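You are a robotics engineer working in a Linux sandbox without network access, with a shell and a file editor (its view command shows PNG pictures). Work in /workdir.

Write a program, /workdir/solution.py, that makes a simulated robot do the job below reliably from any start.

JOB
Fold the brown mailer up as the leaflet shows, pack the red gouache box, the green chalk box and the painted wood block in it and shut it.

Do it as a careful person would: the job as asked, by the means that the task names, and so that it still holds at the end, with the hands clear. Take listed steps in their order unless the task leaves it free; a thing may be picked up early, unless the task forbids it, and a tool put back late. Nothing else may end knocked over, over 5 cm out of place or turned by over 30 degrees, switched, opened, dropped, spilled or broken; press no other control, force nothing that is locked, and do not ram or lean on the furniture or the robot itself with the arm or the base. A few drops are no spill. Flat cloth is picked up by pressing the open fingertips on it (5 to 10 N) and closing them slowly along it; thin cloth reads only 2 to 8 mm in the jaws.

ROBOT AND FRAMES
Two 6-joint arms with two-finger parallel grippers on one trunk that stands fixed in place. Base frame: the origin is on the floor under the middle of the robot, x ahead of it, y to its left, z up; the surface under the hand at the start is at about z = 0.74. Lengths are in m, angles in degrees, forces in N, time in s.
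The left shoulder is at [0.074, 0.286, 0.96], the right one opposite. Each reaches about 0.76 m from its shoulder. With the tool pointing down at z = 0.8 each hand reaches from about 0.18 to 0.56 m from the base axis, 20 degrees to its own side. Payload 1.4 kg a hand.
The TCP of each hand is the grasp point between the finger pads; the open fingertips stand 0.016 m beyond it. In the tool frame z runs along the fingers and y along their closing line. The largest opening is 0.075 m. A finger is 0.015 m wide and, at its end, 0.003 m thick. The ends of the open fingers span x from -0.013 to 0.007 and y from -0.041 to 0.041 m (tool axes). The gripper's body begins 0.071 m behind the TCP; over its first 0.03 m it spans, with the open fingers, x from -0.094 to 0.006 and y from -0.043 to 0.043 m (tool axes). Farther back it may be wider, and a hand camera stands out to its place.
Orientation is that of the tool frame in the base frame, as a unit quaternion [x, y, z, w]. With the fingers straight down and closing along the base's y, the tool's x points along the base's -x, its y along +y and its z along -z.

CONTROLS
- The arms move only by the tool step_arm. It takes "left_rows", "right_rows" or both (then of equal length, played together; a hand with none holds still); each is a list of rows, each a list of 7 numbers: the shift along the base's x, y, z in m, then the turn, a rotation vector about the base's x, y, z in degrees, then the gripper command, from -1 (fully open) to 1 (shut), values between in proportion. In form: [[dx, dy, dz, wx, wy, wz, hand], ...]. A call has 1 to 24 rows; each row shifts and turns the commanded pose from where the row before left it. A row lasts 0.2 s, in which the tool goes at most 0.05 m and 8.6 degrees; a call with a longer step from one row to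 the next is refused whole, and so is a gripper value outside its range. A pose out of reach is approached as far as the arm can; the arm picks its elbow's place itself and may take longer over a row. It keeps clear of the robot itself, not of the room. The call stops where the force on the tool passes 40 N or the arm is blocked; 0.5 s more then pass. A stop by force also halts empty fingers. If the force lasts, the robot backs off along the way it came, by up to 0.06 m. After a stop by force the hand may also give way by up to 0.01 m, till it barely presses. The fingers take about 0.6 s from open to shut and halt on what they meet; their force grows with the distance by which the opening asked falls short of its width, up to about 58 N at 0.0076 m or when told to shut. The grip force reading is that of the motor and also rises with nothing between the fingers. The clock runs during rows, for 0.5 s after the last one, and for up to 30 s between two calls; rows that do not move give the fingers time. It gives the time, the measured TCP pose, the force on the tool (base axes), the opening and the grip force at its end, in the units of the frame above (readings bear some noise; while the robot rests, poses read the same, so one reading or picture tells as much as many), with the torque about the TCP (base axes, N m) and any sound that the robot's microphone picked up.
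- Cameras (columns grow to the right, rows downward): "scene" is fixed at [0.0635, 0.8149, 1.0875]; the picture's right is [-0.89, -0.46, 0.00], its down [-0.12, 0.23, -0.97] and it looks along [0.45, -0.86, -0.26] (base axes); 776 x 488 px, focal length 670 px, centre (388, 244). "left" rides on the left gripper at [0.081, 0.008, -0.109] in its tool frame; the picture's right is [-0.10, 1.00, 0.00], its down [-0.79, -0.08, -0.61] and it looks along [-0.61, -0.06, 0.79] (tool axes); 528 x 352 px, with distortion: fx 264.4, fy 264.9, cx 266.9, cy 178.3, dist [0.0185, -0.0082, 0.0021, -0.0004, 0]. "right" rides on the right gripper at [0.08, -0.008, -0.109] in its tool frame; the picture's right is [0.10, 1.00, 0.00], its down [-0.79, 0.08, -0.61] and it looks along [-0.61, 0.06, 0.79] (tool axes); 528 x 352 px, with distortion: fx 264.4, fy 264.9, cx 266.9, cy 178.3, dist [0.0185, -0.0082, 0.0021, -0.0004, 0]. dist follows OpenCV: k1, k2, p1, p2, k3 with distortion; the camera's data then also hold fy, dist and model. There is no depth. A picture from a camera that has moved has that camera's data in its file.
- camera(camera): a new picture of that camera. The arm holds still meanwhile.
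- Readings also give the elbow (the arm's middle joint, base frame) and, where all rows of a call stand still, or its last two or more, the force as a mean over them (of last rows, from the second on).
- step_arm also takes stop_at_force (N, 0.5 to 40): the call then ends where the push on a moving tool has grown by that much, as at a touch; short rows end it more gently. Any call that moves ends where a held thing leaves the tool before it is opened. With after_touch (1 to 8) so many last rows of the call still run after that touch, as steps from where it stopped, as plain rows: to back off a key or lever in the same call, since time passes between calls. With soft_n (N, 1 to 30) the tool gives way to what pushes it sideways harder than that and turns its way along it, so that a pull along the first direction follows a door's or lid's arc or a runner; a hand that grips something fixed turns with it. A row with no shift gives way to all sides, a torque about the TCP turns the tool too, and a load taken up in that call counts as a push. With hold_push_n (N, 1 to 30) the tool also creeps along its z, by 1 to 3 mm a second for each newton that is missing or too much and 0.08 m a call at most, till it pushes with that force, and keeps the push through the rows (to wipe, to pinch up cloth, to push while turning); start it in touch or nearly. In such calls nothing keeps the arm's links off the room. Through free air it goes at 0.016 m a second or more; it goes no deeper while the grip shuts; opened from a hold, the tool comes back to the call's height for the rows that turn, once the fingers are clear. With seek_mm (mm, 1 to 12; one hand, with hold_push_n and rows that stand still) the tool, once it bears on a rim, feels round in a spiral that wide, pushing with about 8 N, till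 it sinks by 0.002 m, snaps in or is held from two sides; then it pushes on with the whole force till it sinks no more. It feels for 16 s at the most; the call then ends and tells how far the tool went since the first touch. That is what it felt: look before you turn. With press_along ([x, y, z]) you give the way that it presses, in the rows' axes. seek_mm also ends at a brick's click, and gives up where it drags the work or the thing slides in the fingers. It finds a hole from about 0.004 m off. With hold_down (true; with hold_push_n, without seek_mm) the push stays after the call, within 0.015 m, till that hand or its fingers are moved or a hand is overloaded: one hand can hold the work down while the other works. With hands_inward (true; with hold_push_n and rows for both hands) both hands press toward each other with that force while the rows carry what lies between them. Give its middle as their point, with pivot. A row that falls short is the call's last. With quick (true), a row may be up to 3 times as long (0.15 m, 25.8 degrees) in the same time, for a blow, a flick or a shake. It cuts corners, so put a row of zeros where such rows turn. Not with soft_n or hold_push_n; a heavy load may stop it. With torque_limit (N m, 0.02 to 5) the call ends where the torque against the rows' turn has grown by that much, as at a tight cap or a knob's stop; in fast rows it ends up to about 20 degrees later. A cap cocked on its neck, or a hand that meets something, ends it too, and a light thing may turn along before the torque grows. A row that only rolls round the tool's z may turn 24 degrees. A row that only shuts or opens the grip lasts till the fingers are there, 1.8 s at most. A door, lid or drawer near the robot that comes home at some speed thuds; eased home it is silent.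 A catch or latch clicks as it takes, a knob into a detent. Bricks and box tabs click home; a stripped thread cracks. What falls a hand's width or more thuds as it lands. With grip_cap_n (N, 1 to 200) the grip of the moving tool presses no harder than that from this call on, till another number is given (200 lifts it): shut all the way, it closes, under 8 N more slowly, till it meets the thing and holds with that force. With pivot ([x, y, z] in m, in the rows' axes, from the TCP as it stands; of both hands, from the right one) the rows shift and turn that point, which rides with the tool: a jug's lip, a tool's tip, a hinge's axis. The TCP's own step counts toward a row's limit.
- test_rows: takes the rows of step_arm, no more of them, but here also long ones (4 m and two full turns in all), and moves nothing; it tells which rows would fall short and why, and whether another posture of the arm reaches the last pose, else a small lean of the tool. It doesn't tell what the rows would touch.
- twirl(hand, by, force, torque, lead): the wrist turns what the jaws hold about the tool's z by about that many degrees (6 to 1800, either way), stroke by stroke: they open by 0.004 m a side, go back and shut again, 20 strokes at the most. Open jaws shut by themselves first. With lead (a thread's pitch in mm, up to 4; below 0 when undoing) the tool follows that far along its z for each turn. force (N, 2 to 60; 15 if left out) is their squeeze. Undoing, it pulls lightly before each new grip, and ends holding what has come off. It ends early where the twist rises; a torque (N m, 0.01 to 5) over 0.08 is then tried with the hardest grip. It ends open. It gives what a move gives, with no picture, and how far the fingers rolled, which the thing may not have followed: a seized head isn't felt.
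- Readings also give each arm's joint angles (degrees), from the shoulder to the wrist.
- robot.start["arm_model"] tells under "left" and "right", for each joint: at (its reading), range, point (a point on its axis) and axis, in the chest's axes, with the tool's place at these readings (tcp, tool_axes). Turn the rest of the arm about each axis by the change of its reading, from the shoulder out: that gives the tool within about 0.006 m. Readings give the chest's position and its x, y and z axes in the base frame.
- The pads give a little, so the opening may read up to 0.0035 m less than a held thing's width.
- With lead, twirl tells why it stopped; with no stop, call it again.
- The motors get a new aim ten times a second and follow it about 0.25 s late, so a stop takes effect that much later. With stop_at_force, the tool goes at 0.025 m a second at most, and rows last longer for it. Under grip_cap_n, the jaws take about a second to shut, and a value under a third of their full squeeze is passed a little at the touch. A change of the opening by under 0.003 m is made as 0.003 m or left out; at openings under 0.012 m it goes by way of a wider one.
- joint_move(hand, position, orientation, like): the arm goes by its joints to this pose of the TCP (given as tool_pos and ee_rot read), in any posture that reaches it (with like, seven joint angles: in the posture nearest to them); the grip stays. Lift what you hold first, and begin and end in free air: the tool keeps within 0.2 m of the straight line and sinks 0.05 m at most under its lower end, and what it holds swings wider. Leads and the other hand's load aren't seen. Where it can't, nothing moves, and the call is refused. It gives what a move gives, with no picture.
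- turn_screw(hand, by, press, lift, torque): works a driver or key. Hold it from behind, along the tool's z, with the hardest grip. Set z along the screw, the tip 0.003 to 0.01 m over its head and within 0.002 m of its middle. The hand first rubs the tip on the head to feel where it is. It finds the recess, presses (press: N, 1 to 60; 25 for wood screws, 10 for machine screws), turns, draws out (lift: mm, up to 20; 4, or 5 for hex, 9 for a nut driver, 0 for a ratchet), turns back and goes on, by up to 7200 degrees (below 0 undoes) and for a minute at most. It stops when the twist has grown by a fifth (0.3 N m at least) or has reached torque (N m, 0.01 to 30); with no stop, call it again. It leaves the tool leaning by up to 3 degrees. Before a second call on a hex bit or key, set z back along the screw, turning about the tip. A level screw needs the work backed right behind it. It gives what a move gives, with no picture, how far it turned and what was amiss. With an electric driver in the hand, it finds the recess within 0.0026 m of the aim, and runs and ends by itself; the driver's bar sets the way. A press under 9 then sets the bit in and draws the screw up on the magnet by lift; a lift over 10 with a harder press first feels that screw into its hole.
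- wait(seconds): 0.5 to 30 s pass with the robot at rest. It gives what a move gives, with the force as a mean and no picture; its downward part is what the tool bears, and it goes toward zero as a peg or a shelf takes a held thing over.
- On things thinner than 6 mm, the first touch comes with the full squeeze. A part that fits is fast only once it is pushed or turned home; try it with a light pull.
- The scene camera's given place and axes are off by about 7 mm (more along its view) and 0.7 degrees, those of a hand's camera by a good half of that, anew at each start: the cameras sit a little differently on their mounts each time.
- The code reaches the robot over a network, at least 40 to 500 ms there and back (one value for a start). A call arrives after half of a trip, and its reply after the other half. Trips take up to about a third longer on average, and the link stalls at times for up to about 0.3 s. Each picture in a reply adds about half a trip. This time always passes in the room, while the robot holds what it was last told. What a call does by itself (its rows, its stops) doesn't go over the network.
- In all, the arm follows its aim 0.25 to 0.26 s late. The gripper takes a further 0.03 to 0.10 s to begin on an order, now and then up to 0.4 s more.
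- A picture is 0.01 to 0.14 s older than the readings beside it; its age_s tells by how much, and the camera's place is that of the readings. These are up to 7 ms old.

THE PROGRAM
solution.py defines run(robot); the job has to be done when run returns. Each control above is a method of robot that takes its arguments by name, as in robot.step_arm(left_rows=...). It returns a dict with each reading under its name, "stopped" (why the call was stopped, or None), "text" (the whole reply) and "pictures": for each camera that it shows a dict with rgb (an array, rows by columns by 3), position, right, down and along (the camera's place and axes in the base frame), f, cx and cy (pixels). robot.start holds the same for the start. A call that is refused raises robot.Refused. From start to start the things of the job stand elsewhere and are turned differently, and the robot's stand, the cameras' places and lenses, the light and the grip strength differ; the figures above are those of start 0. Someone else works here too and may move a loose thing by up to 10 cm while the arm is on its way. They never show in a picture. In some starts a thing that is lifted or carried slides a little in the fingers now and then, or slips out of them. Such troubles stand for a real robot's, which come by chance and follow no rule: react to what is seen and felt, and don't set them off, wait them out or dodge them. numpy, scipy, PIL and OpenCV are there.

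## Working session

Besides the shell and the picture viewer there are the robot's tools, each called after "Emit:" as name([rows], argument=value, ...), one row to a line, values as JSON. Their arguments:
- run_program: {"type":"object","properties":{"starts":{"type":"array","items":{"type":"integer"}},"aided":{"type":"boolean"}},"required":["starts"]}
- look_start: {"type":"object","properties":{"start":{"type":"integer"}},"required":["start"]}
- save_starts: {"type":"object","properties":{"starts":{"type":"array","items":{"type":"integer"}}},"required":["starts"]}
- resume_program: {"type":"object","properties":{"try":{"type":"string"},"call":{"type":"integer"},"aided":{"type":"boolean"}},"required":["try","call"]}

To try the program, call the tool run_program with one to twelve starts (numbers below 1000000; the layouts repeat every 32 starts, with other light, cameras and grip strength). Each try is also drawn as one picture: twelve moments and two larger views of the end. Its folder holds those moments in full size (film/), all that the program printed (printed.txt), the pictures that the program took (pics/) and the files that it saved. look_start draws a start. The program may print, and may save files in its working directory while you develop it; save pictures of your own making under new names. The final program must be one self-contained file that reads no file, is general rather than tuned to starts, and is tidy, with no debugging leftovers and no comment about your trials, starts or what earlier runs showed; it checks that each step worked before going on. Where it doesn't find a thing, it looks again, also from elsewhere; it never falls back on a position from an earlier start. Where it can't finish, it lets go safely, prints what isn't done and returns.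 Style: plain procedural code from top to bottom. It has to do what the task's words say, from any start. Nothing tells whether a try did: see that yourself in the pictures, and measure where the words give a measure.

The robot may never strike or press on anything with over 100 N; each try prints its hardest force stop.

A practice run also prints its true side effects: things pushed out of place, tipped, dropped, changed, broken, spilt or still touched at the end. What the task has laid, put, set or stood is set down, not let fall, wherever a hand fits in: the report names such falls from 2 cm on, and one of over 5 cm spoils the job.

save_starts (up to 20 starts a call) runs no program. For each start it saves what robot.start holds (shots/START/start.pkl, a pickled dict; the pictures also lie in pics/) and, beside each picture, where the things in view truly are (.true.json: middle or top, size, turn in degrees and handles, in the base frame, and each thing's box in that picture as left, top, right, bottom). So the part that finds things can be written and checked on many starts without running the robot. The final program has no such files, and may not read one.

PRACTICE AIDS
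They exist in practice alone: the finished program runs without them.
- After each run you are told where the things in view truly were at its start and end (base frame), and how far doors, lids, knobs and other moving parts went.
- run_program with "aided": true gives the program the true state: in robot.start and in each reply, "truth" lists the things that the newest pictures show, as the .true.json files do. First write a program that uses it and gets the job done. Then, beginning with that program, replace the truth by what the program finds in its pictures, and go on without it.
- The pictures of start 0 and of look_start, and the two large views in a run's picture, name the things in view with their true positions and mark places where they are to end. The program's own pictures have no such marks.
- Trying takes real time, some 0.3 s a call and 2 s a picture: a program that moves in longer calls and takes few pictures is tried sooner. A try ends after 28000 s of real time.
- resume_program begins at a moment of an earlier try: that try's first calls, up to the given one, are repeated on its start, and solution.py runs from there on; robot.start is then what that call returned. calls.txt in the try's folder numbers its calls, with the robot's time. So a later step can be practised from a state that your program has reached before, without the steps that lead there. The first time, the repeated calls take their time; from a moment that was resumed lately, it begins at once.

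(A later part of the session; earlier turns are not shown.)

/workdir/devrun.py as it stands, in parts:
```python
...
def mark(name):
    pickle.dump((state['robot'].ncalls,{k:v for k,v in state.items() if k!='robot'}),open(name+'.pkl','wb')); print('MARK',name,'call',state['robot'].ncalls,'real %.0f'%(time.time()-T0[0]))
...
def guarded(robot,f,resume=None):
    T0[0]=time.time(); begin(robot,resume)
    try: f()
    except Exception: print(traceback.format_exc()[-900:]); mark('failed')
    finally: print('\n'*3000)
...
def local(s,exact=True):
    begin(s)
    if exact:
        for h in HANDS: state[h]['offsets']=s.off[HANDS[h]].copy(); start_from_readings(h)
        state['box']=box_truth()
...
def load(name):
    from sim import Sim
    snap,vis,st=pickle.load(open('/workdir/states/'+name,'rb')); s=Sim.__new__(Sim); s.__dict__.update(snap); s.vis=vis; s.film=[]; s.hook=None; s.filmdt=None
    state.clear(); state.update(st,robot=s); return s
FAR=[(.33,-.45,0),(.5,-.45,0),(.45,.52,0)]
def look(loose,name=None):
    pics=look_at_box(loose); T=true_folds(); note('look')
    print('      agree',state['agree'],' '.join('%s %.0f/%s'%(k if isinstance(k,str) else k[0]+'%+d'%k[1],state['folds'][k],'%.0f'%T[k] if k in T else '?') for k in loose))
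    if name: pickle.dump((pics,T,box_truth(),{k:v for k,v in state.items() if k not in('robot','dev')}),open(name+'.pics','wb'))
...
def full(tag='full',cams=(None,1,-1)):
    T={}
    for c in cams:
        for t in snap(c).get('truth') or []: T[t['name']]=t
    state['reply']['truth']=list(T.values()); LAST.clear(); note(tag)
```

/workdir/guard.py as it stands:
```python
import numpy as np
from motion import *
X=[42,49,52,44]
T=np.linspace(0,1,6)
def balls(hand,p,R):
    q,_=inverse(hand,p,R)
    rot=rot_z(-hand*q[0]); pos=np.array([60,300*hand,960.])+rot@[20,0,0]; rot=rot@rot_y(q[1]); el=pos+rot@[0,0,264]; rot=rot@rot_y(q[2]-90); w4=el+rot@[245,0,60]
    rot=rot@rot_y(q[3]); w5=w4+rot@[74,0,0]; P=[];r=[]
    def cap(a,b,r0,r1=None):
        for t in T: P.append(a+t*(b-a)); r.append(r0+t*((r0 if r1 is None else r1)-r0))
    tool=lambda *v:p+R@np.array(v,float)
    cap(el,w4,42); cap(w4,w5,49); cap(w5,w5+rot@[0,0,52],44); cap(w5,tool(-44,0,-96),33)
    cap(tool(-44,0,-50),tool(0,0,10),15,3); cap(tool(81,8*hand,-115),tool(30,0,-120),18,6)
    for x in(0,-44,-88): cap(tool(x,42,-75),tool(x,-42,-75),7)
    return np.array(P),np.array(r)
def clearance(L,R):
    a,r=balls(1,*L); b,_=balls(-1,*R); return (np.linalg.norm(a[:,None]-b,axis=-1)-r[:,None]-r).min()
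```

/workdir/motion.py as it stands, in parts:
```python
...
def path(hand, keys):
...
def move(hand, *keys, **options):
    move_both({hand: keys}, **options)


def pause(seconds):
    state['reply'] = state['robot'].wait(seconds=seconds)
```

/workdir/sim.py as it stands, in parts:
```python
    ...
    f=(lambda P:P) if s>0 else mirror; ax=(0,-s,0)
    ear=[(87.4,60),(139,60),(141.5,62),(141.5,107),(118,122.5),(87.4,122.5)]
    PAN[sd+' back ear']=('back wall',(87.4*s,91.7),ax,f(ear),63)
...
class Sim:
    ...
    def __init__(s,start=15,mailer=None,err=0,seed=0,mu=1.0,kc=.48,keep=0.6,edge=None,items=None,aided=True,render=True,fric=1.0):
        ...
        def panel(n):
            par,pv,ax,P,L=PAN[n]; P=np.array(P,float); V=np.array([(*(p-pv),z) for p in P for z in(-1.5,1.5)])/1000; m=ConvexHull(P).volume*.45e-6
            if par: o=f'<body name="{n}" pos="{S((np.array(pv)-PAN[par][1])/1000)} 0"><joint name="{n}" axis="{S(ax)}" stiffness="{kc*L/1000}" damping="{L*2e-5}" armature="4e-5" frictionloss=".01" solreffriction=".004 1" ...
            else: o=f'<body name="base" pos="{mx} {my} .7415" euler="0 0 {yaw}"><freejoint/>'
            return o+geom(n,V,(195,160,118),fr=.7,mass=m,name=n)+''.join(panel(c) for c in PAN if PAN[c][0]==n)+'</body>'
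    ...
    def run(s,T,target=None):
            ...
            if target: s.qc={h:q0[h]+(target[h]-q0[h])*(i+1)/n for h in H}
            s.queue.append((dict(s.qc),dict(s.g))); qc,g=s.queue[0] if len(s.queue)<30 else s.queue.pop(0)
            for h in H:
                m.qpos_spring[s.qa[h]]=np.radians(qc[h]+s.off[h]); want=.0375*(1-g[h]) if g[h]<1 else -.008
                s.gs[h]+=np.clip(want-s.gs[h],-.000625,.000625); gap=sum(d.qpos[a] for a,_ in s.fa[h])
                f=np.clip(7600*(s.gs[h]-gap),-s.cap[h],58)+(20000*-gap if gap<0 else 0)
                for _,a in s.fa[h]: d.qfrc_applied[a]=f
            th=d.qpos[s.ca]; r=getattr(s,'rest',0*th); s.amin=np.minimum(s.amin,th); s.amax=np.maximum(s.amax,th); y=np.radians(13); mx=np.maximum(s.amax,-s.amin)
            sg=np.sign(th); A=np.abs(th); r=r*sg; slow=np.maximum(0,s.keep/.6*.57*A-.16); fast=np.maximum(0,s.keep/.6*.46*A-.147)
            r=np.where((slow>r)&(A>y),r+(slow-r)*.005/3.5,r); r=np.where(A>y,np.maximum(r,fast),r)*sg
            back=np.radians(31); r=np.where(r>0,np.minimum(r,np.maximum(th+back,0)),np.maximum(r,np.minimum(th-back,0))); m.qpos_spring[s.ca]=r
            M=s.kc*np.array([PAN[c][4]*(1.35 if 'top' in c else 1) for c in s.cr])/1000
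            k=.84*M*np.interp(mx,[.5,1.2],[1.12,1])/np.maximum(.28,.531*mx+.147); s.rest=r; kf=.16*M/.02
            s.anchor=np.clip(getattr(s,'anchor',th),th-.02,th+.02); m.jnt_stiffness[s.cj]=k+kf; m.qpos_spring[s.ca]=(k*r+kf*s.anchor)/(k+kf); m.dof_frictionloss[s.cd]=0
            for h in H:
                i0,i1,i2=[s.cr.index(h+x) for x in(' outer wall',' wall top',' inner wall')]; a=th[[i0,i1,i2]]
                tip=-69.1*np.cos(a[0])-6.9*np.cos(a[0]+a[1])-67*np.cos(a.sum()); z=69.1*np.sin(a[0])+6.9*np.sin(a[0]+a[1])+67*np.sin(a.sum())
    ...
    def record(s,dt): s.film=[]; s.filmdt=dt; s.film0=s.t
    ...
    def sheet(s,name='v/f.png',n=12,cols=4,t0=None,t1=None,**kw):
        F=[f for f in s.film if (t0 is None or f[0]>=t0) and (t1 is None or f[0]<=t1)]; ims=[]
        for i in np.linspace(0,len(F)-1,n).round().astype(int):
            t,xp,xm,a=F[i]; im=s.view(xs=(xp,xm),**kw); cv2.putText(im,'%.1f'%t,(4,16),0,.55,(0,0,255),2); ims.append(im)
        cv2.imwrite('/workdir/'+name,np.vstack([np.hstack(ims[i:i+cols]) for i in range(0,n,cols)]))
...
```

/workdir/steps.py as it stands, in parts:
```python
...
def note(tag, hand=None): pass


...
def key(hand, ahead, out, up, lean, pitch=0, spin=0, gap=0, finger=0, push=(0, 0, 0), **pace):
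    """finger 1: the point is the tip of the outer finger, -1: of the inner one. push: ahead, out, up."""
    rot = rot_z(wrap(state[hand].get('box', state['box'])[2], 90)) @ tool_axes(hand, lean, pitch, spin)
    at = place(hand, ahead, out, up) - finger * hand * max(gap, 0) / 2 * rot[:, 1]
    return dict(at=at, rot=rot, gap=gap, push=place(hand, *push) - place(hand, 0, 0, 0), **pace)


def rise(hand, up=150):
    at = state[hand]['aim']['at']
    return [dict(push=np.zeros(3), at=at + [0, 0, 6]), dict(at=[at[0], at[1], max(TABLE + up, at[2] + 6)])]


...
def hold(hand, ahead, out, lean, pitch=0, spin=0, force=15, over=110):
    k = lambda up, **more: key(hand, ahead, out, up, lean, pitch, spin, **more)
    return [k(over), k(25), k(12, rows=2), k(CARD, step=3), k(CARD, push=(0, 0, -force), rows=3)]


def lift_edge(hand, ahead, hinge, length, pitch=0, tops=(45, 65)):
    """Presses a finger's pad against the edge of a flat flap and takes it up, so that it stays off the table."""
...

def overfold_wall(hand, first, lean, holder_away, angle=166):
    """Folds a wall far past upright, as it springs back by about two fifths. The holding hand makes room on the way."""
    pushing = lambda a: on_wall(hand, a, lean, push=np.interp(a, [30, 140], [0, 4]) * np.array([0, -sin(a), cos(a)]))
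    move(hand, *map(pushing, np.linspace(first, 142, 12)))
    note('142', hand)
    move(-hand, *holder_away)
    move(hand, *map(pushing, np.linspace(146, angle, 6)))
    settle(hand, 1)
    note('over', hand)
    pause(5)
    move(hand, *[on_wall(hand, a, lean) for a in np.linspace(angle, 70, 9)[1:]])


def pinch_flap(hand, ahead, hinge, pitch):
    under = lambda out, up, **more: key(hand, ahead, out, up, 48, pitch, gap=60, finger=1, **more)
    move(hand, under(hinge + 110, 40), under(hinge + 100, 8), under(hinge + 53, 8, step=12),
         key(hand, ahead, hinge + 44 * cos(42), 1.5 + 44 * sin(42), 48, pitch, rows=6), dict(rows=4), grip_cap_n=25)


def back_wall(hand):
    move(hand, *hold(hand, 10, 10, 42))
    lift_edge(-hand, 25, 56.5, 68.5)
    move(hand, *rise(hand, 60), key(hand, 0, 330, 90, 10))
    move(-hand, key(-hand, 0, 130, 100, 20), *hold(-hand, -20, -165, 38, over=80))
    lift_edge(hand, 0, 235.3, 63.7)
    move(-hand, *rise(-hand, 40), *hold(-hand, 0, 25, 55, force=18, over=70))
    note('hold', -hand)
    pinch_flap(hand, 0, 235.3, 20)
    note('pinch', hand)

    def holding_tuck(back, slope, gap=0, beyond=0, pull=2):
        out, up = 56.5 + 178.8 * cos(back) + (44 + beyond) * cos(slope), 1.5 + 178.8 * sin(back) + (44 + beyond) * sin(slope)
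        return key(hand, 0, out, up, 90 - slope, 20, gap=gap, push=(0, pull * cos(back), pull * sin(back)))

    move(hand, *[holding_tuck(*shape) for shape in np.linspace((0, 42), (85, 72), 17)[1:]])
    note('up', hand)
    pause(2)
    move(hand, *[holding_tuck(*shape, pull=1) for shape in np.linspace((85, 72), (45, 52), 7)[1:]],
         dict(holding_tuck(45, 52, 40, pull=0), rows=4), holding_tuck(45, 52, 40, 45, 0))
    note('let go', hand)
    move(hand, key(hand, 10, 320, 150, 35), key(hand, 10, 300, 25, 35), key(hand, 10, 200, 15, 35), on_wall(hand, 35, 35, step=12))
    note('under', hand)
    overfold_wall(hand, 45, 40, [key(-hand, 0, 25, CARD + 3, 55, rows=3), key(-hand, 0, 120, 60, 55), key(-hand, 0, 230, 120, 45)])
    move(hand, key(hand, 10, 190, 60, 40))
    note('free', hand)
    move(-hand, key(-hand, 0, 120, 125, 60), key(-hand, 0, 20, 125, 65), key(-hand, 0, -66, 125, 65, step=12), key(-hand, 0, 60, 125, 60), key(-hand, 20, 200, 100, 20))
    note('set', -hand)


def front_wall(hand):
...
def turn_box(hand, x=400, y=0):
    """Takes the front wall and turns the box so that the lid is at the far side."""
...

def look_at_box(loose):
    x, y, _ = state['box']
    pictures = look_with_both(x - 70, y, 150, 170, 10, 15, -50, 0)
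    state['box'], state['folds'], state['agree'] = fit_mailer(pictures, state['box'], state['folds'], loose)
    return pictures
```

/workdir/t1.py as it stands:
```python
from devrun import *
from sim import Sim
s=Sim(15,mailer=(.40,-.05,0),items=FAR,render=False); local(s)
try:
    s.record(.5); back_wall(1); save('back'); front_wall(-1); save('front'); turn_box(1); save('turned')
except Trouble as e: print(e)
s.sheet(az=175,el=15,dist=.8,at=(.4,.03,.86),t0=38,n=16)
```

```bash
cd /workdir && grep -v '^\s*$' runs/027_start15/printed.txt | cut -c1-200; echo; grep -v '^\s*$' runs/029_start15/printed.txt | cut -c1-200 | head -12; time python3 t1.py 2>&1 | cut -c1-220
```

```text
 72 109 top    r e(-4,-29,-10) w5 F(-4,2,0) g60 F=7 box(-2,-4,0)
 75 119 top    r e(-1,3,-8) w1 F(-4,8,1) g60 F=62
 76 121 set    r e(-3,6,-6) w1 F(4,-1,0) g60 F=29
 80 137 top    l e(1,4,-10) w1 F(1,7,-1) g60 T=34
 83 148 top    l e(1,-6,-8) w2 F(-2,4,0) g60 T=74
 84 150 set    l e(-1,3,-5) w1 F(3,0,-1) g60 T=35
 85 154 hold   r e(-3,1,-3) w1 F(-3,1,22) g0 F=15 box(-1,0,0)
 86 159 pinch  l e(-2,0,-2) w2 F(2,2,-1) g8
 87 163 up     l e(-1,8,-6) w2 F(-2,3,-4) g2 T=-10 Lid=7 B=76 tilt2
 89 169 let go l e(2,-2,3) w1 F(0,-1,-1) g40 F=13 T=8 B=34 Lid=1
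 90 173 under  l e(2,2,-2) w1 F(-3,2,0) g0 B=63 Lid=3 rW=2 box(1,0,-1)
 93 179 over   l e(-1,6,-2) w2 F(-3,10,2) g0 B=140 Lid=1 rbe=-10 lbe=-10
 96 186 free   l e(-1,1,-3) w0 F(0,0,-2) g0 B=80 lbe=-1 rbe=-1
MARK back call 97 real 469
 99 197 hold   l e(0,0,-3) w1 F(2,-1,19) g0 F=22
35, -0.0335, 0.7567]
left_ee_rot: [-0.006, 0.998, -0.027, 0.065]
left_contact_force: [1.4, -1.3, 18.9]
left_moment: [0.08, 0.01, -0.01]
left_finger_gap: 0.0
left_gripper_force: 41.3
left_joint angles: [42.3, 56.9, 0.0, 71.1, 44.5, 92.7, 42.8]
left_elbow: [0.2381, 0.138, 1.1041]
right_tool_pos: [0.4129, -0.101, 0.7896]
right_ee_rot: [-0.028, 0.948, 0.318, -0.005]
right_contact_force: [-3.0, -4.4, 2.2]
right_moment: [0.02, 0.02, 0.07]
right_finger_gap: 0.0
right_gripper_force: 44.7
right_joint angles: [14.2, 44.0, 0.0, 97.4, 30.0, 53.8, 13.6]
right_elbow: [0.2569, -0.2501, 1.1501]
right hand out of reach, approached as far as the arm can: row 11 (row 11: the arm would meet the other arm; short by 0.004 m and 0.0 degrees)
right joints allow a turn about the tool's z of: [100.0, 0.0]
chest position: [-0.0002, -0.0, 0.96]
chest axes: [[1.0, 0.0, 0.0003], [0.0, 1.0, 0.0], [-0.0003, 0.0, 1.0]]
MARK failed call 101 real 524

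 99 197 hold   l e(-2,1,-2) w2 F(0,0,20) g0 B=80 F=22 box(1,-1,-1)
103 205 over   r e(0,7,-3) w2 F(-3,10,2) g0 F=138 lfe=-6 rfe=-6
106 214 free   r e(-4,3,-3) w0 F(-4,-2,0) g0 F=81 lfe=-1 rfe=-1
MARK front call 106 real 119
107 218 grip   l e(2,3,-10) w2 F(1,-1,-1) g2 F=88 B=78 box(1,-4,-1)
108 223 turned l e(0,1,-4) w0 F(2,-2,-2) g2 F=86 box(-4,-8,0) tilt3
109 226 free   l e(0,-2,-2) w2 F(0,0,0) g40 F=81 B=76 T=8
112 228 look   box(-1,-5,0)
      agree 453 front 82/? back 77/?
MARK box call 112 real 187
113 233 hold   r e(-3,5,-1) w1 F(-1,2,24) g0
116 241 over   l e(-11,6,-25) w6 F(0,0,3) g0 lbe=22
  5  15 top    r e(-2,0,0) w1 F(0,6,3) g60 F=44  {rf-1|table 10 rf-1|F 8}
  8  26 top    r e(-2,-12,-6) w2 F(0,2,2) g60 F=77  {rf-1|F 8 rf1|F 2 rf-1|table 12}
  9  28 set    r e(1,4,0) w1 F(0,0,0) g60 F=37  {rf-1|F 2}
 13  44 top    l e(0,0,1) w1 F(0,5,3) g60 T=46  {lf1|base 8 lf-1|base 8 rf1|Lid 9 rf-1|Lid 9 lf1|table 12 lf1|T 9}
 16  55 top    l e(1,-15,-4) w3 F(-1,1,0) g60 T=82 CLEAR41  {lf1|T 8 rf1|Lid 9 rf-1|Lid 9 lf-1|T 1 lf1|table 17}
 17  57 set    l e(1,4,0) w1 F(0,0,0) g60 T=40  {lf1|T 1 rf1|Lid 9 rf-1|Lid 9}
 18  61 hold   r e(2,3,1) w0 F(-1,3,20) g0 F=26 box(2,3,0)  {rf1|Lid 9 rf-1|Lid 9 rf-1|rfe 0 rbody|F 3 rf-1|F 2 rf1|base 10 rf-1|base 10}
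 19  66 pinch  l e(-1,0,-1) w0 F(-1,0,0) g3  {rbody|F 4 rf-1|F 1 lf1|T 11 lf-1|T 9}
 20  70 up     l e(-1,3,-4) w1 F(0,0,-3) g3 B=81 Lid=6 T=-14  {lf1|T 8 lf-1|T 8 rbody|F 3 rf-1|F 1}
 22  75 let go l e(2,1,4) w1 F(0,0,0) g40 B=22 Lid=0 T=5  {lf1|T 10 lf-1|T 10 rbody|F 2 rf-1|F 1}
 23  80 under  l e(-5,127,-29) w25 F(-3,31,10) g0 F=24 B=0 Lid=14 T=90 box(5,-7,-1)  {rbody|F 7 rf-1|F 2 lbody|T 12 lf-1|T 29 lf1|table 5 rf-1|rfe 0}
 24  83 142    l e(-3,0,-7) w1 F(-1,3,3) g0 B=23 Lid=158 T=-3 box(6,-9,-2)  {lf1|table 6 lf-1|T 37 rbody|F 6 rf-1|rfe 2 rf-1|F 1 lf1|Lid 24 rf1|T 17}
 27  88 over   l e(7,-6,-2) w2 F(0,0,0) g0 B=36 T=-10 box(4,-3,-1) CLEAR42  {lf1|Lid 6 rbody|F 2 rf1|T 4 rf-1|F 1 lf1|T 1}
 30  97 free   l e(2,3,0) w1 F(0,0,0) g0 B=30 Lid=114 box(4,-2,-1)  {lf1|T 0 lf1|Lid 1}
 32 103 set    r e(0,0,0) w0 F(0,0,0) g0 B=25 Lid=95  {rf-1|T 0}
 34 111 hold   l e(1,2,3) w0 F(-2,2,25) g0 Lid=91  {lf1|base 13 lf-1|base 14}
 36 116 142    r e(2,3,1) w1 F(0,5,5) g0 F=138 rfe=-2 lfe=-2 CLEAR41  {rf1|F 4 rf-1|F 3}
 39 121 over   r e(3,2,19) w2 F(-1,7,16) g0 F=140 rfe=-5 lfe=-4 box(6,8,0) CLEAR30  {rf1|F 12 rf-1|F 8 lbody|T 1}
 42 131 free   r e(0,3,0) w1 F(0,0,0) g0 F=85 rfe=-3 lfe=-3 box(6,17,0)  {rf1|F 11 rf-1|F 7}
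 43 134 grip   l e(-1,5,-2) w1 F(0,0,0) g3 F=88 box(6,6,0) tilt1  {lf1|F 7 lf-1|F 10}
 44 139 turned l e(3,1,0) w1 F(0,1,0) g3 box(4,-6,1) tilt2  {lf1|F 10 lf-1|F 10}
 45 141 free   l e(3,-1,4) w1 F(0,0,0) g40 F=85  {lf1|F 8 lf-1|F 9}
real	1m13.799s
user	1m12.870s
sys	0m0.244s
```

```bash
cd /workdir
sed -i 's/volume\*.45e-6/volume*.22e-6/; s/ear=\[(87.4,60),(139,60),(141.5,62),(141.5,107),(118,122.5),(87.4,122.5)\]/ear=[(89.4,60),(139,60),(141.5,62),(141.5,107),(118,121.5),(89.4,122.5)]/; s/s.keep\/.6\*.57\*A-.16/s.keep\/.6*.57*A-.12/; s/s.keep\/.6\*.46\*A-.147/s.keep\/.6*.49*A-.11/' sim.py
sed -i 's/holder_away, angle=166/holder_away, angle=160/; s/    pause(5)\n    move(hand, \*\[on_wall/X/' steps.py
python3 - <<'E'
s=open('/workdir/steps.py').read()
s=s.replace("""    note('over', hand)
    pause(5)
""","""    note('over', hand)
    pause(9)
    note('dwelt', hand)
""")
open('/workdir/steps.py','w').write(s)
E
time python3 t1.py 2>&1 | cut -c1-220 | tail -17
```

```text
 19  66 pinch  l e(-6,-18,33) w9 F(-3,3,13) g2 T=82  {rbody|F 3 rf-1|F 2 lf-1|T 25 lf1|T 22}
 20  70 up     l e(3,-6,8) w2 F(0,0,0) g0 T=48  {lf1|T 22 lf-1|T 24 rbody|F 2 rf-1|F 1}
 22  75 let go l e(2,1,4) w1 F(0,0,0) g40  {rbody|F 1 rf-1|F 1}
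 23  80 under  l e(0,-1,0) w0 F(0,0,0) g0 F=24 T=94  {rbody|F 2 rf-1|F 1 lf-1|T 11 lf1|T 6}
 24  83 142    l e(-6,-2,-10) w1 F(0,0,0) g0  {rbody|F 1 rf-1|F 1}
 27  88 over   l e(14,-7,-5) w3 F(0,0,0) g0 F=26 CLEAR42  {rbody|F 1}
 28  97 dwelt  l e(14,-7,-5) w3 F(0,0,0) g0  {}
 30 101 free   l e(2,3,0) w1 F(0,0,0) g0  {}
 32 107 set    r e(0,0,0) w0 F(0,0,0) g0  {}
 34 115 hold   l e(1,2,3) w0 F(-1,1,21) g0  {lf1|base 10 lf-1|base 11}
 36 120 142    r e(1,-4,2) w1 F(0,2,3) g0 F=140 rfe=-4 lfe=-4 CLEAR41  {rf1|F 2 rf-1|F 2}
 39 125 over   r e(1,-3,0) w1 F(1,-1,4) g0 F=159 rfe=-36 lfe=-36 box(2,2,-1) CLEAR30  {rf1|F 2 rf-1|F 2}
 40 134 dwelt  r e(0,-5,0) w1 F(0,-2,4) g0 box(1,4,-1)  {rf1|F 2 rf-1|F 2}
 42 138 free   r e(0,3,0) w1 F(0,0,0) g0 F=101 rfe=-18 lfe=-18  {rf1|F 1 rf-1|F 1}
 43 142 grip   l e(-1,4,-2) w1 F(0,-1,0) g3 F=88 box(2,5,0) tilt1  {lf1|F 6 lf-1|F 9}
 44 147 turned l e(0,2,-1) w0 F(0,0,0) g3 box(1,-1,0) tilt1  {lf1|F 10 lf-1|F 9}
 45 149 free   l e(3,-1,4) w1 F(0,0,0) g40  {lf1|F 7 lf-1|F 7}
real	1m13.883s
user	1m11.263s
sys	0m0.247s
```

```bash
cd /workdir && python3 - <<'E' 2>&1 | cut -c1-220
from devrun import *
from sim import Sim
s=Sim(15,mailer=(.40,-.05,0),items=FAR,render=False); local(s)
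hand=1
move(hand, *hold(hand, 10, 10, 42))
lift_edge(-hand, 25, 56.5, 68.5)
move(hand, *rise(hand, 60), key(hand, 0, 330, 90, 10))
move(-hand, key(-hand, 0, 130, 100, 20), *hold(-hand, -20, -165, 38, over=80))
lift_edge(hand, 0, 235.3, 63.7)
move(-hand, *rise(-hand, 40), *hold(-hand, 0, 25, 55, force=18, over=70))
note('hold', -hand)
s.record(.25)
pinch_flap(hand, 0, 235.3, 20)
note('pinch',1)
s.sheet(az=180,el=3,dist=.45,at=(.4,.22,.80),n=12)
E
```

```text
  5  15 top    r e(-2,0,1) w0 F(0,6,4) g60 F=45  {rf-1|table 10 rf-1|F 8}
  8  26 top    r e(-1,-13,-7) w2 F(0,2,2) g60 F=79  {rf-1|F 8 rf1|F 2 rf-1|table 12}
  9  28 set    r e(1,4,0) w1 F(0,0,0) g60 F=43 box(1,1,0)  {rf-1|F 2}
 13  44 top    l e(0,0,2) w0 F(0,5,3) g60 T=46  {lf1|base 8 lf-1|base 8 rf1|Lid 9 rf-1|Lid 9 lf1|table 12 lf1|T 8}
 16  55 top    l e(2,-16,-4) w3 F(0,1,0) g60 T=83 CLEAR41  {lf1|T 8 rf1|Lid 9 rf-1|Lid 9 lf-1|T 2 lf1|table 16}
 17  57 set    l e(1,4,0) w1 F(0,0,0) g60 T=45  {lf1|T 1 rf1|Lid 9 rf-1|Lid 9}
 18  61 hold   r e(2,3,1) w1 F(-1,4,21) g0 F=26 box(2,3,0)  {rf1|Lid 9 rf-1|Lid 9 rf-1|rfe 0 rf-1|F 1 rbody|F 2 rf1|base 9 rf-1|base 8}
 19  66 pinch  l e(-6,-18,33) w9 F(-3,3,13) g2 T=82  {rbody|F 3 rf-1|F 2 lf-1|T 25 lf1|T 22}
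```

View /workdir/v/f.png

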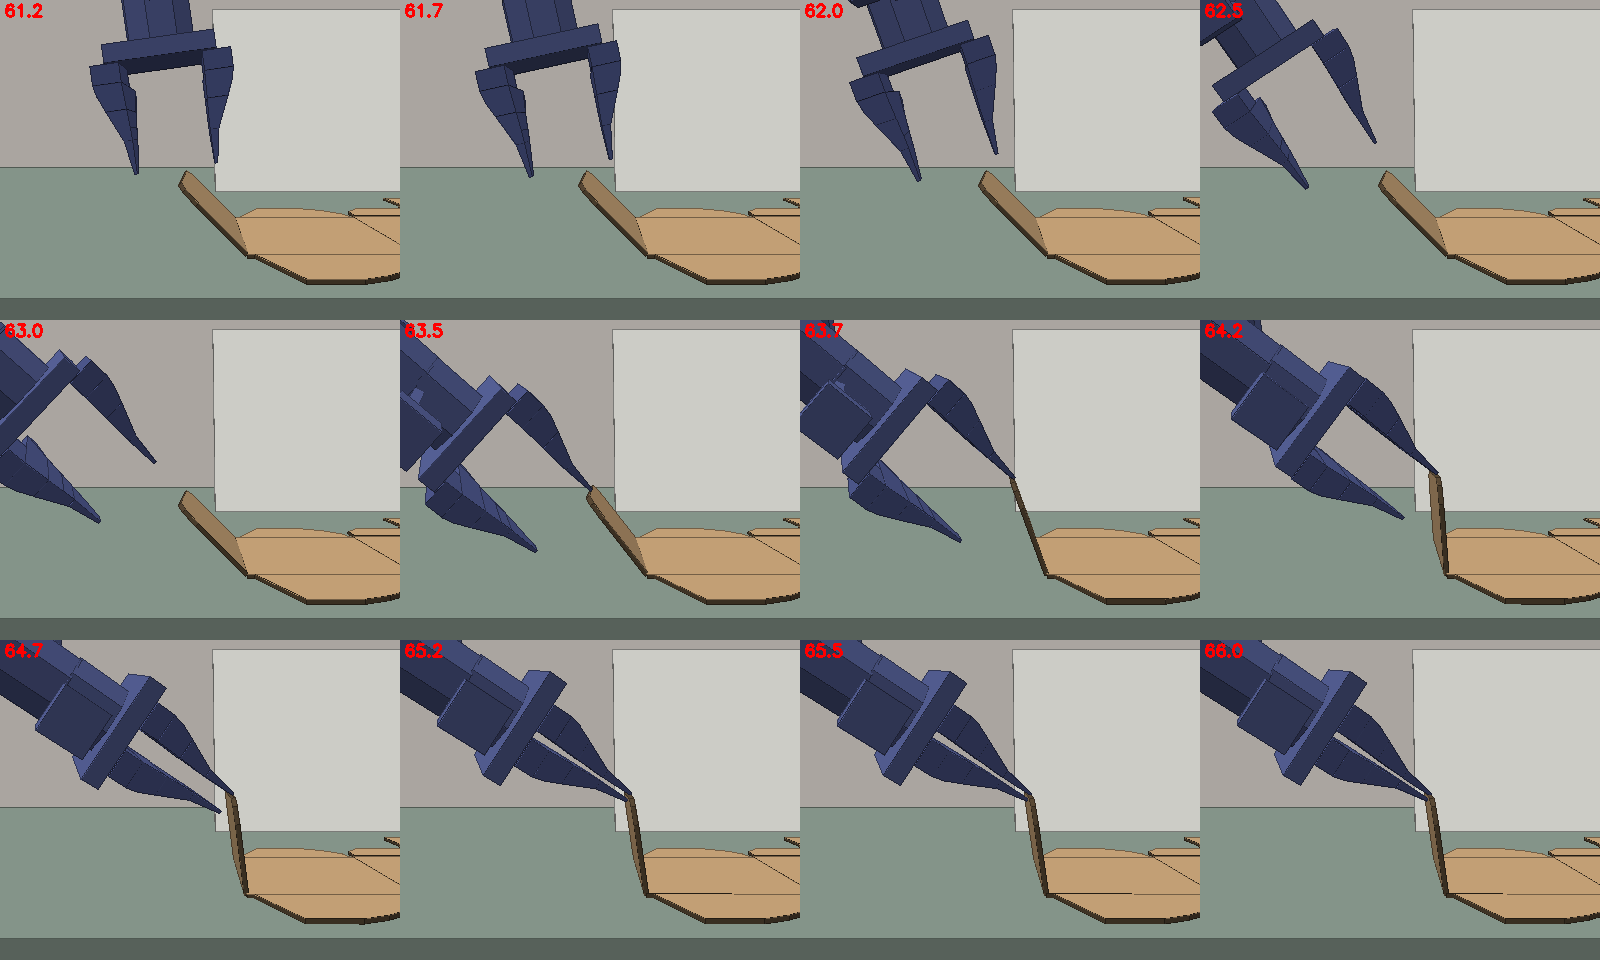

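```bash
cd /workdir && python3 - <<'E'
s=open('/workdir/steps.py').read()
a=s.index("def pinch_flap"); b=s.index("def back_wall")
s=s[:a]+'''def pinch_flap(hand, ahead, hinge, pitch):
    along = lambda reach, gap, **more: key(hand, ahead, hinge + reach * cos(42), 1.5 + reach * sin(42), 48, pitch, gap=gap, **more)
    move(hand, along(105, 70), along(48, 70, step=12), along(44, 0, rows=6), dict(rows=4), grip_cap_n=25)


'''+s[b:]
open('/workdir/steps.py','w').write(s)
E
time python3 t1.py 2>&1 | cut -c1-220 | tail -18
```

```text
 18  61 hold   r e(2,3,1) w1 F(-1,4,21) g0 F=26 box(2,3,0)  {rf1|Lid 9 rf-1|Lid 9 rf-1|rfe 0 rf-1|F 1 rbody|F 2 rf1|base 9 rf-1|base 8}
 19  66 pinch  l e(0,2,-1) w1 F(-2,2,1) g2 T=43  {rbody|F 1 rf-1|F 1 lf-1|T 25 lf1|T 25}
 20  70 up     l e(-2,1,-2) w1 F(0,1,3) g2 B=82 Lid=5 T=-15  {lf1|T 15 lf-1|T 21 rbody|F 2 rf-1|F 1}
 22  75 let go l e(2,1,4) w1 F(0,0,0) g40 B=39 Lid=2 T=4  {lf1|T 18 lf-1|T 22 rbody|F 1 rf-1|F 1}
 23  80 under  l e(0,0,0) w0 F(0,0,0) g0 B=65 Lid=4 box(2,4,0)  {rf-1|F 1 rbody|F 1 lbody|T 0 lbody|Lid 1 lbody|rW 0}
 24  83 142    l e(1,-2,2) w0 F(0,2,4) g0 B=143 rbe=-10 lbe=-10  {rbody|F 2 rf-1|F 1 lbody|Lid 1 lf-1|B 3 lf1|B 4}
 27  88 over   l e(1,-6,-3) w1 F(0,-2,4) g0 B=164 Lid=2 rbe=-43 lbe=-43 box(2,-1,-1) CLEAR42  {lf1|B 5 rbody|F 2 rf-1|F 1 lf-1|B 1 rbody|T 0}
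 28  97 dwelt  l e(4,-2,-8) w2 F(0,-3,5) g0 B=165 rbe=-46 lbe=-46 box(4,-11,-2)  {lf1|B 4}
 30 101 free   l e(2,3,0) w1 F(0,0,0) g0 B=111 rbe=-24 lbe=-24 box(4,-13,-2)  {lf1|B 4 lf-1|B 0}
 32 107 set    r e(0,0,0) w0 F(0,0,0) g0 B=90 box(4,-11,-3)  {rf-1|Lid 0}
 34 115 hold   l e(1,1,3) w0 F(-1,1,21) g0 B=78  {lbody|Lid 1 lf-1|base 11 lf1|base 11}
 36 120 142    r e(1,3,-4) w1 F(0,2,3) g0 F=150 rfe=-21 lfe=-21 CLEAR41  {lbody|Lid 1 rf1|F 12 rf-1|F 2}
 39 125 over   r e(1,1,-4) w1 F(1,1,3) g0 F=166 rfe=-46 lfe=-46 box(4,-8,-2) CLEAR30  {lbody|Lid 1 rf1|F 2 rf-1|F 2}
 40 134 dwelt  r e(1,-4,-3) w1 F(1,-1,2) g0 box(4,-3,-2)  {rf1|F 1 rf-1|F 1}
 42 139 free   r e(0,3,0) w1 F(0,0,0) g0 F=105 rfe=-24 lfe=-24  {rf1|F 1 rf-1|F 1}
 43 142 grip   l e(-2,3,-2) w1 F(0,0,0) g3 F=89 box(3,5,0)  {lf1|F 7 lf-1|F 9}
 44 147 turned l e(0,2,-1) w0 F(0,0,0) g3 box(1,-2,0) tilt1  {lf1|F 9 lf-1|F 9}
 45 149 free   l e(3,-1,4) w1 F(0,0,0) g40  {lf1|F 7 lf-1|F 7}
real	1m10.769s
user	1m9.223s
sys	0m0.172s
```

```bash
cd /workdir && cat runs/029_start15/solution.py && cat runs/034_start15/solution.py && sed -i 's/holder_away, angle=160/holder_away, angle=157/; s/^def look_at_box(loose):/def look_at_box(loose, out=150):/; s/look_with_both(x - 70, y, 150, 170, 10, 15, -50, 0)/look_with_both(x - 70, y, out, 170, 10, 15, -50, 0)/' steps.py && sed -i 's/^def look(loose,name=None):/def look(loose,name=None,**kw):/; s/pics=look_at_box(loose);/pics=look_at_box(loose,**kw);/' devrun.py && cat > solution.py <<'E'
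import sys; sys.path.insert(0,'/workdir')
from devrun import *
EAR=[(n,s) for n in('front ear','back ear') for s in(1,-1)]
def go():
    back_wall(1); mark('back')
    state['folds']={'back':90,'front':25,'tuck':8,('back ear',1):-15,('back ear',-1):-15}
    look({'back':12,'front':15,'lid':5,'tuck':15,('back ear',1):12,('back ear',-1):12},'l1',out=195)
    move(1,key(1,0,220,200,20,20))
    front_wall(-1); mark('front'); full()
    turn_box(1); state['folds'].update({'front':90,('front ear',1):-15,('front ear',-1):-15})
    look({'back':12,'front':12,'lid':5,'tuck':15,**{e:12 for e in EAR}},'l2'); mark('box')
def run(robot): guarded(robot,go,('020_start15','turned'))
E
python3 - <<'E'
import pickle
n,st=pickle.load(open('/workdir/runs/020_start15/turned.pkl','rb')); print(n,st['box'],st.keys())
E
```

```text
import sys; sys.path.insert(0,'/workdir')
from devrun import *
def go():
    front_wall(-1); mark('front'); turn_box(1); state['folds']={'front':81,'back':81,'tuck':10}; W={'front':10,'back':10}
    look(W,'walls'); mark('box'); ears(1); known(); look(W,'ears1'); ears(-1); known(); look(W,'ears2'); snap(); mark('ears'); side(1); known(); look(W,'side'); snap()
def run(robot): guarded(robot,go,('027_start15','back'))
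import sys; sys.path.insert(0,'/workdir')
from devrun import *
def go():
    print(state['box'],box_truth())
    look({'front':8,'back':8})
    ears(1)
    ears(-1)
    look({'front':8,'back':8},'ears'); full(); mark('ears')
    lift_side(1); mark('lifted')
    roll_side(1); full(); mark('rolled')
def run(robot): guarded(robot,go,('029_start15','box'))
69 [402.79478207 -49.818633    -0.7543961 ] dict_keys(['reply', 1, -1, 'margin', 'box', 'free', 'lid_hand', 'agree'])
```

Emit:
resume_program(try="runs/020_start15", call=69, aided=true)

```text
start 15: the program ran to its end; ended at 262 s after 53 calls; force stops 0; side effects: none; picture: runs/038_start15/film.png
truly, at the start (base frame, m): brown mailer middle [0.4, -0.052, 0.741], turned -86.0 degrees; red gouache box middle [0.382, -0.353, 0.748], turned -162.0 degrees; brown mailer inside top [0.404, -0.051, 0.743], turned -86.0 degrees; green chalk box middle [0.55, -0.374, 0.748], turned -155.0 degrees; painted wood block middle [0.47, 0.342, 0.748], turned 14.0 degrees; brown mailer left front ear middle [0.303, 0.055, 0.741], turned to -0.0 degrees (shut 90.0, open 0.0); brown mailer left outer wall middle [0.391, 0.074, 0.741], turned to -0.0 degrees (shut 90.0, open 0.0); brown mailer left wall top middle [0.389, 0.111, 0.741], turned to 0.0 degrees (shut 90.0, open 0.0); brown mailer left inner wall middle [0.386, 0.149, 0.741], turned to 0.0 degrees (shut 90.0, open 0.0); brown mailer front wall middle [0.309, -0.058, 0.741], turned to 0.0 degrees (shut 90.0, open 0.0); brown mailer left back ear middle [0.482, 0.067, 0.741], turned to 0.0 degrees (shut 90.0, open 0.0); brown mailer right front ear middle [0.318, -0.17, 0.741], turned to -0.0 degrees (shut 90.0, open 0.0); brown mailer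 back wall middle [0.491, -0.045, 0.741], turned to -0.0 degrees (shut 90.0, open 0.0); brown mailer right outer wall middle [0.408, -0.177, 0.741], turned to -0.0 degrees (shut 90.0, open 0.0); brown mailer left lid wing middle [0.573, 0.065, 0.741], turned to 0.0 degrees (shut 90.0, open 0.0); brown mailer right wall top middle [0.411, -0.215, 0.741], turned to 0.0 degrees (shut 90.0, open 0.0)
truly, at the end (base frame, m): brown mailer middle [0.397, -0.009, 0.741], turned -91.0 degrees; red gouache box middle [0.382, -0.353, 0.748], turned -162.0 degrees; brown mailer inside top [0.401, -0.009, 0.743], turned -91.0 degrees; green chalk box middle [0.55, -0.374, 0.748], turned -155.0 degrees; painted wood block middle [0.47, 0.342, 0.748], turned 14.0 degrees; brown mailer right front ear middle [0.334, -0.12, 0.774], turned to -0.5 degrees (shut 90.0, open 0.0); brown mailer left front ear middle [0.34, 0.106, 0.774], turned to -0.5 degrees (shut 90.0, open 0.0); brown mailer right lid wing middle [0.49, -0.116, 0.859], turned to -1.2 degrees (shut 90.0, open 0.0); brown mailer left lid wing middle [0.495, 0.094, 0.859], turned to 0.0 degrees (shut 90.0, open 0.0); brown mailer right wall top middle [0.393, -0.172, 0.742], turned to -0.0 degrees (shut 90.0, open 0.0); brown mailer right outer wall middle [0.394, -0.134, 0.742], turned to 0.4 degrees (shut 90.0, open 0.0); brown mailer left wall top middle [0.401, 0.155, 0.742], turned to -0.0 degrees (shut 90.0, open 0.0); brown mailer right inner wall middle [0.392, -0.209, 0.742], turned to 0.0 degrees (shut 90.0, open 0.0); brown mailer left outer wall middle [0.4, 0.117, 0.742], turned to 0.0 degrees (shut 90.0, open 0.0); brown mailer left inner wall middle [0.401, 0.192, 0.742], turned to -0.0 degrees (shut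 90.0, open 0.0); brown mailer right back ear middle [0.461, -0.123, 0.773], turned to -0.7 degrees (shut 90.0, open 0.0)
truly, parts that move: brown mailer left front ear turns from 90 (shut) to 0 (open) degrees: -0 at the start, -13 to -0 on the way, -0.5 at the end; brown mailer left outer wall turns from 90 (shut) to 0 (open) degrees: -0 at the start, -0 to 0.5 on the way, 0 at the end; brown mailer left wall top turns from 90 (shut) to 0 (open) degrees: 0 at the start, 0 to 0 on the way, -0 at the end; brown mailer left inner wall turns from 90 (shut) to 0 (open) degrees: 0 at the start, 0 to 0 on the way, -0 at the end; brown mailer front wall turns from 90 (shut) to 0 (open) degrees: 0 at the start, 0 to 142.7 on the way, 84.8 at the end; brown mailer left back ear turns from 90 (shut) to 0 (open) degrees: 0 at the start, -11.6 to 0 on the way, -0.7 at the end; brown mailer right front ear turns from 90 (shut) to 0 (open) degrees: -0 at the start, -13 to -0 on the way, -0.5 at the end; brown mailer back wall turns from 90 (shut) to 0 (open) degrees: -0 at the start, -0 to 141.7 on the way, 71.8 at the end
```

```bash
cd /workdir && ./last
```

```text
/workdir/runs/038_start15
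 72 109 top    r e(-2,-30,-13) w5 F(-3,2,0) g60 F=5 box(-2,-4,0)
 75 120 top    r e(-1,5,-8) w1 F(-5,7,1) g60 F=60
 76 122 set    r e(-3,6,-5) w1 F(3,0,0) g60 F=27
 80 139 top    l e(1,5,-10) w1 F(1,7,-1) g60 T=34 box(-4,-3,0)
 83 149 top    l e(0,-5,-9) w2 F(-3,4,-1) g60 T=73
 84 151 set    l e(0,3,-4) w1 F(3,1,-1) g60 T=35
 85 156 hold   r e(-3,2,-3) w1 F(-2,1,21) g0 F=16 box(-3,0,0)
 86 164 pinch  l e(0,0,-3) w1 F(0,1,2) g2 T=40
 87 168 up     l e(1,10,-8) w2 F(-1,2,-4) g2 T=-10 Lid=7 B=77
 89 173 let go l e(4,0,1) w2 F(1,0,-1) g39 F=14 T=8 B=35 Lid=1
 90 178 under  l e(10,10,19) w3 F(-6,10,15) g0 Lid=-10 B=68 box(0,-1,-2)
 91 181 142    l e(2,5,-1) w2 F(-5,7,5) g0 B=137 Lid=-1 rbe=-3 lbe=-3
 94 186 over   l e(5,-2,5) w1 F(-2,1,10) g0 B=140 rbe=-7 F=21 lbe=-7 box(2,-18,-4)
 95 196 dwelt  l e(5,-3,4) w1 F(0,3,10) g0 B=142 rbe=-12 lbe=-12
 97 200 free   l e(-2,-1,-6) w1 F(3,1,-2) g0 B=82 lbe=-1 rbe=-1 box(-2,-23,-3)
 99 206 set    r e(-3,-3,-2) w1 F(-4,0,-1) g0 B=79
MARK back call 99 real 346
102 209 look   box(-3,-7,0)
      agree 213 back 87/79 front 51/21 lid -1/0 tuck 8/8 back ear+1 -9/? back ear-1 -4/-1
105 219 hold   l e(-1,1,-2) w1 F(-1,0,20) g0
107 226 142    r e(-3,10,-4) w3 F(-3,6,6) g0 F=137 rfe=-3 lfe=-3
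110 230 over   r e(-1,0,4) w2 F(-3,4,11) g0 F=141 rfe=-8 lfe=-8 box(0,9,1)
111 240 dwelt  r e(-1,-1,3) w2 F(-3,5,10) g0 F=143 rfe=-13 lfe=-13
113 245 free   r e(-3,5,-3) w0 F(-3,-1,0) g0 F=85 lfe=0 rfe=0 box(-1,23,2)
MARK front call 113 real 451
116 245 full   F=85 B=78 T=8 box(-1,23,2)
117 252 grip   l e(-1,6,-2) w2 F(-2,4,0) g2 F=87 B=76 box(0,5,0) tilt1
118 256 turned l e(0,2,-4) w0 F(2,-1,-1) g2 F=89 B=72 box(-1,-8,0)
119 259 free   l e(2,-3,1) w2 F(0,0,-1) g40 F=85 box(-3,-9,-1)
122 262 look   box(-1,-6,0)
      agree 466 back 73/? front 78/? lid -2/? tuck 8/? front ear+1 -1/-0 front ear-1 1/-0 back ear+1 -6/-1 back ear-1 -4/?
MARK box call 122 real 515
```

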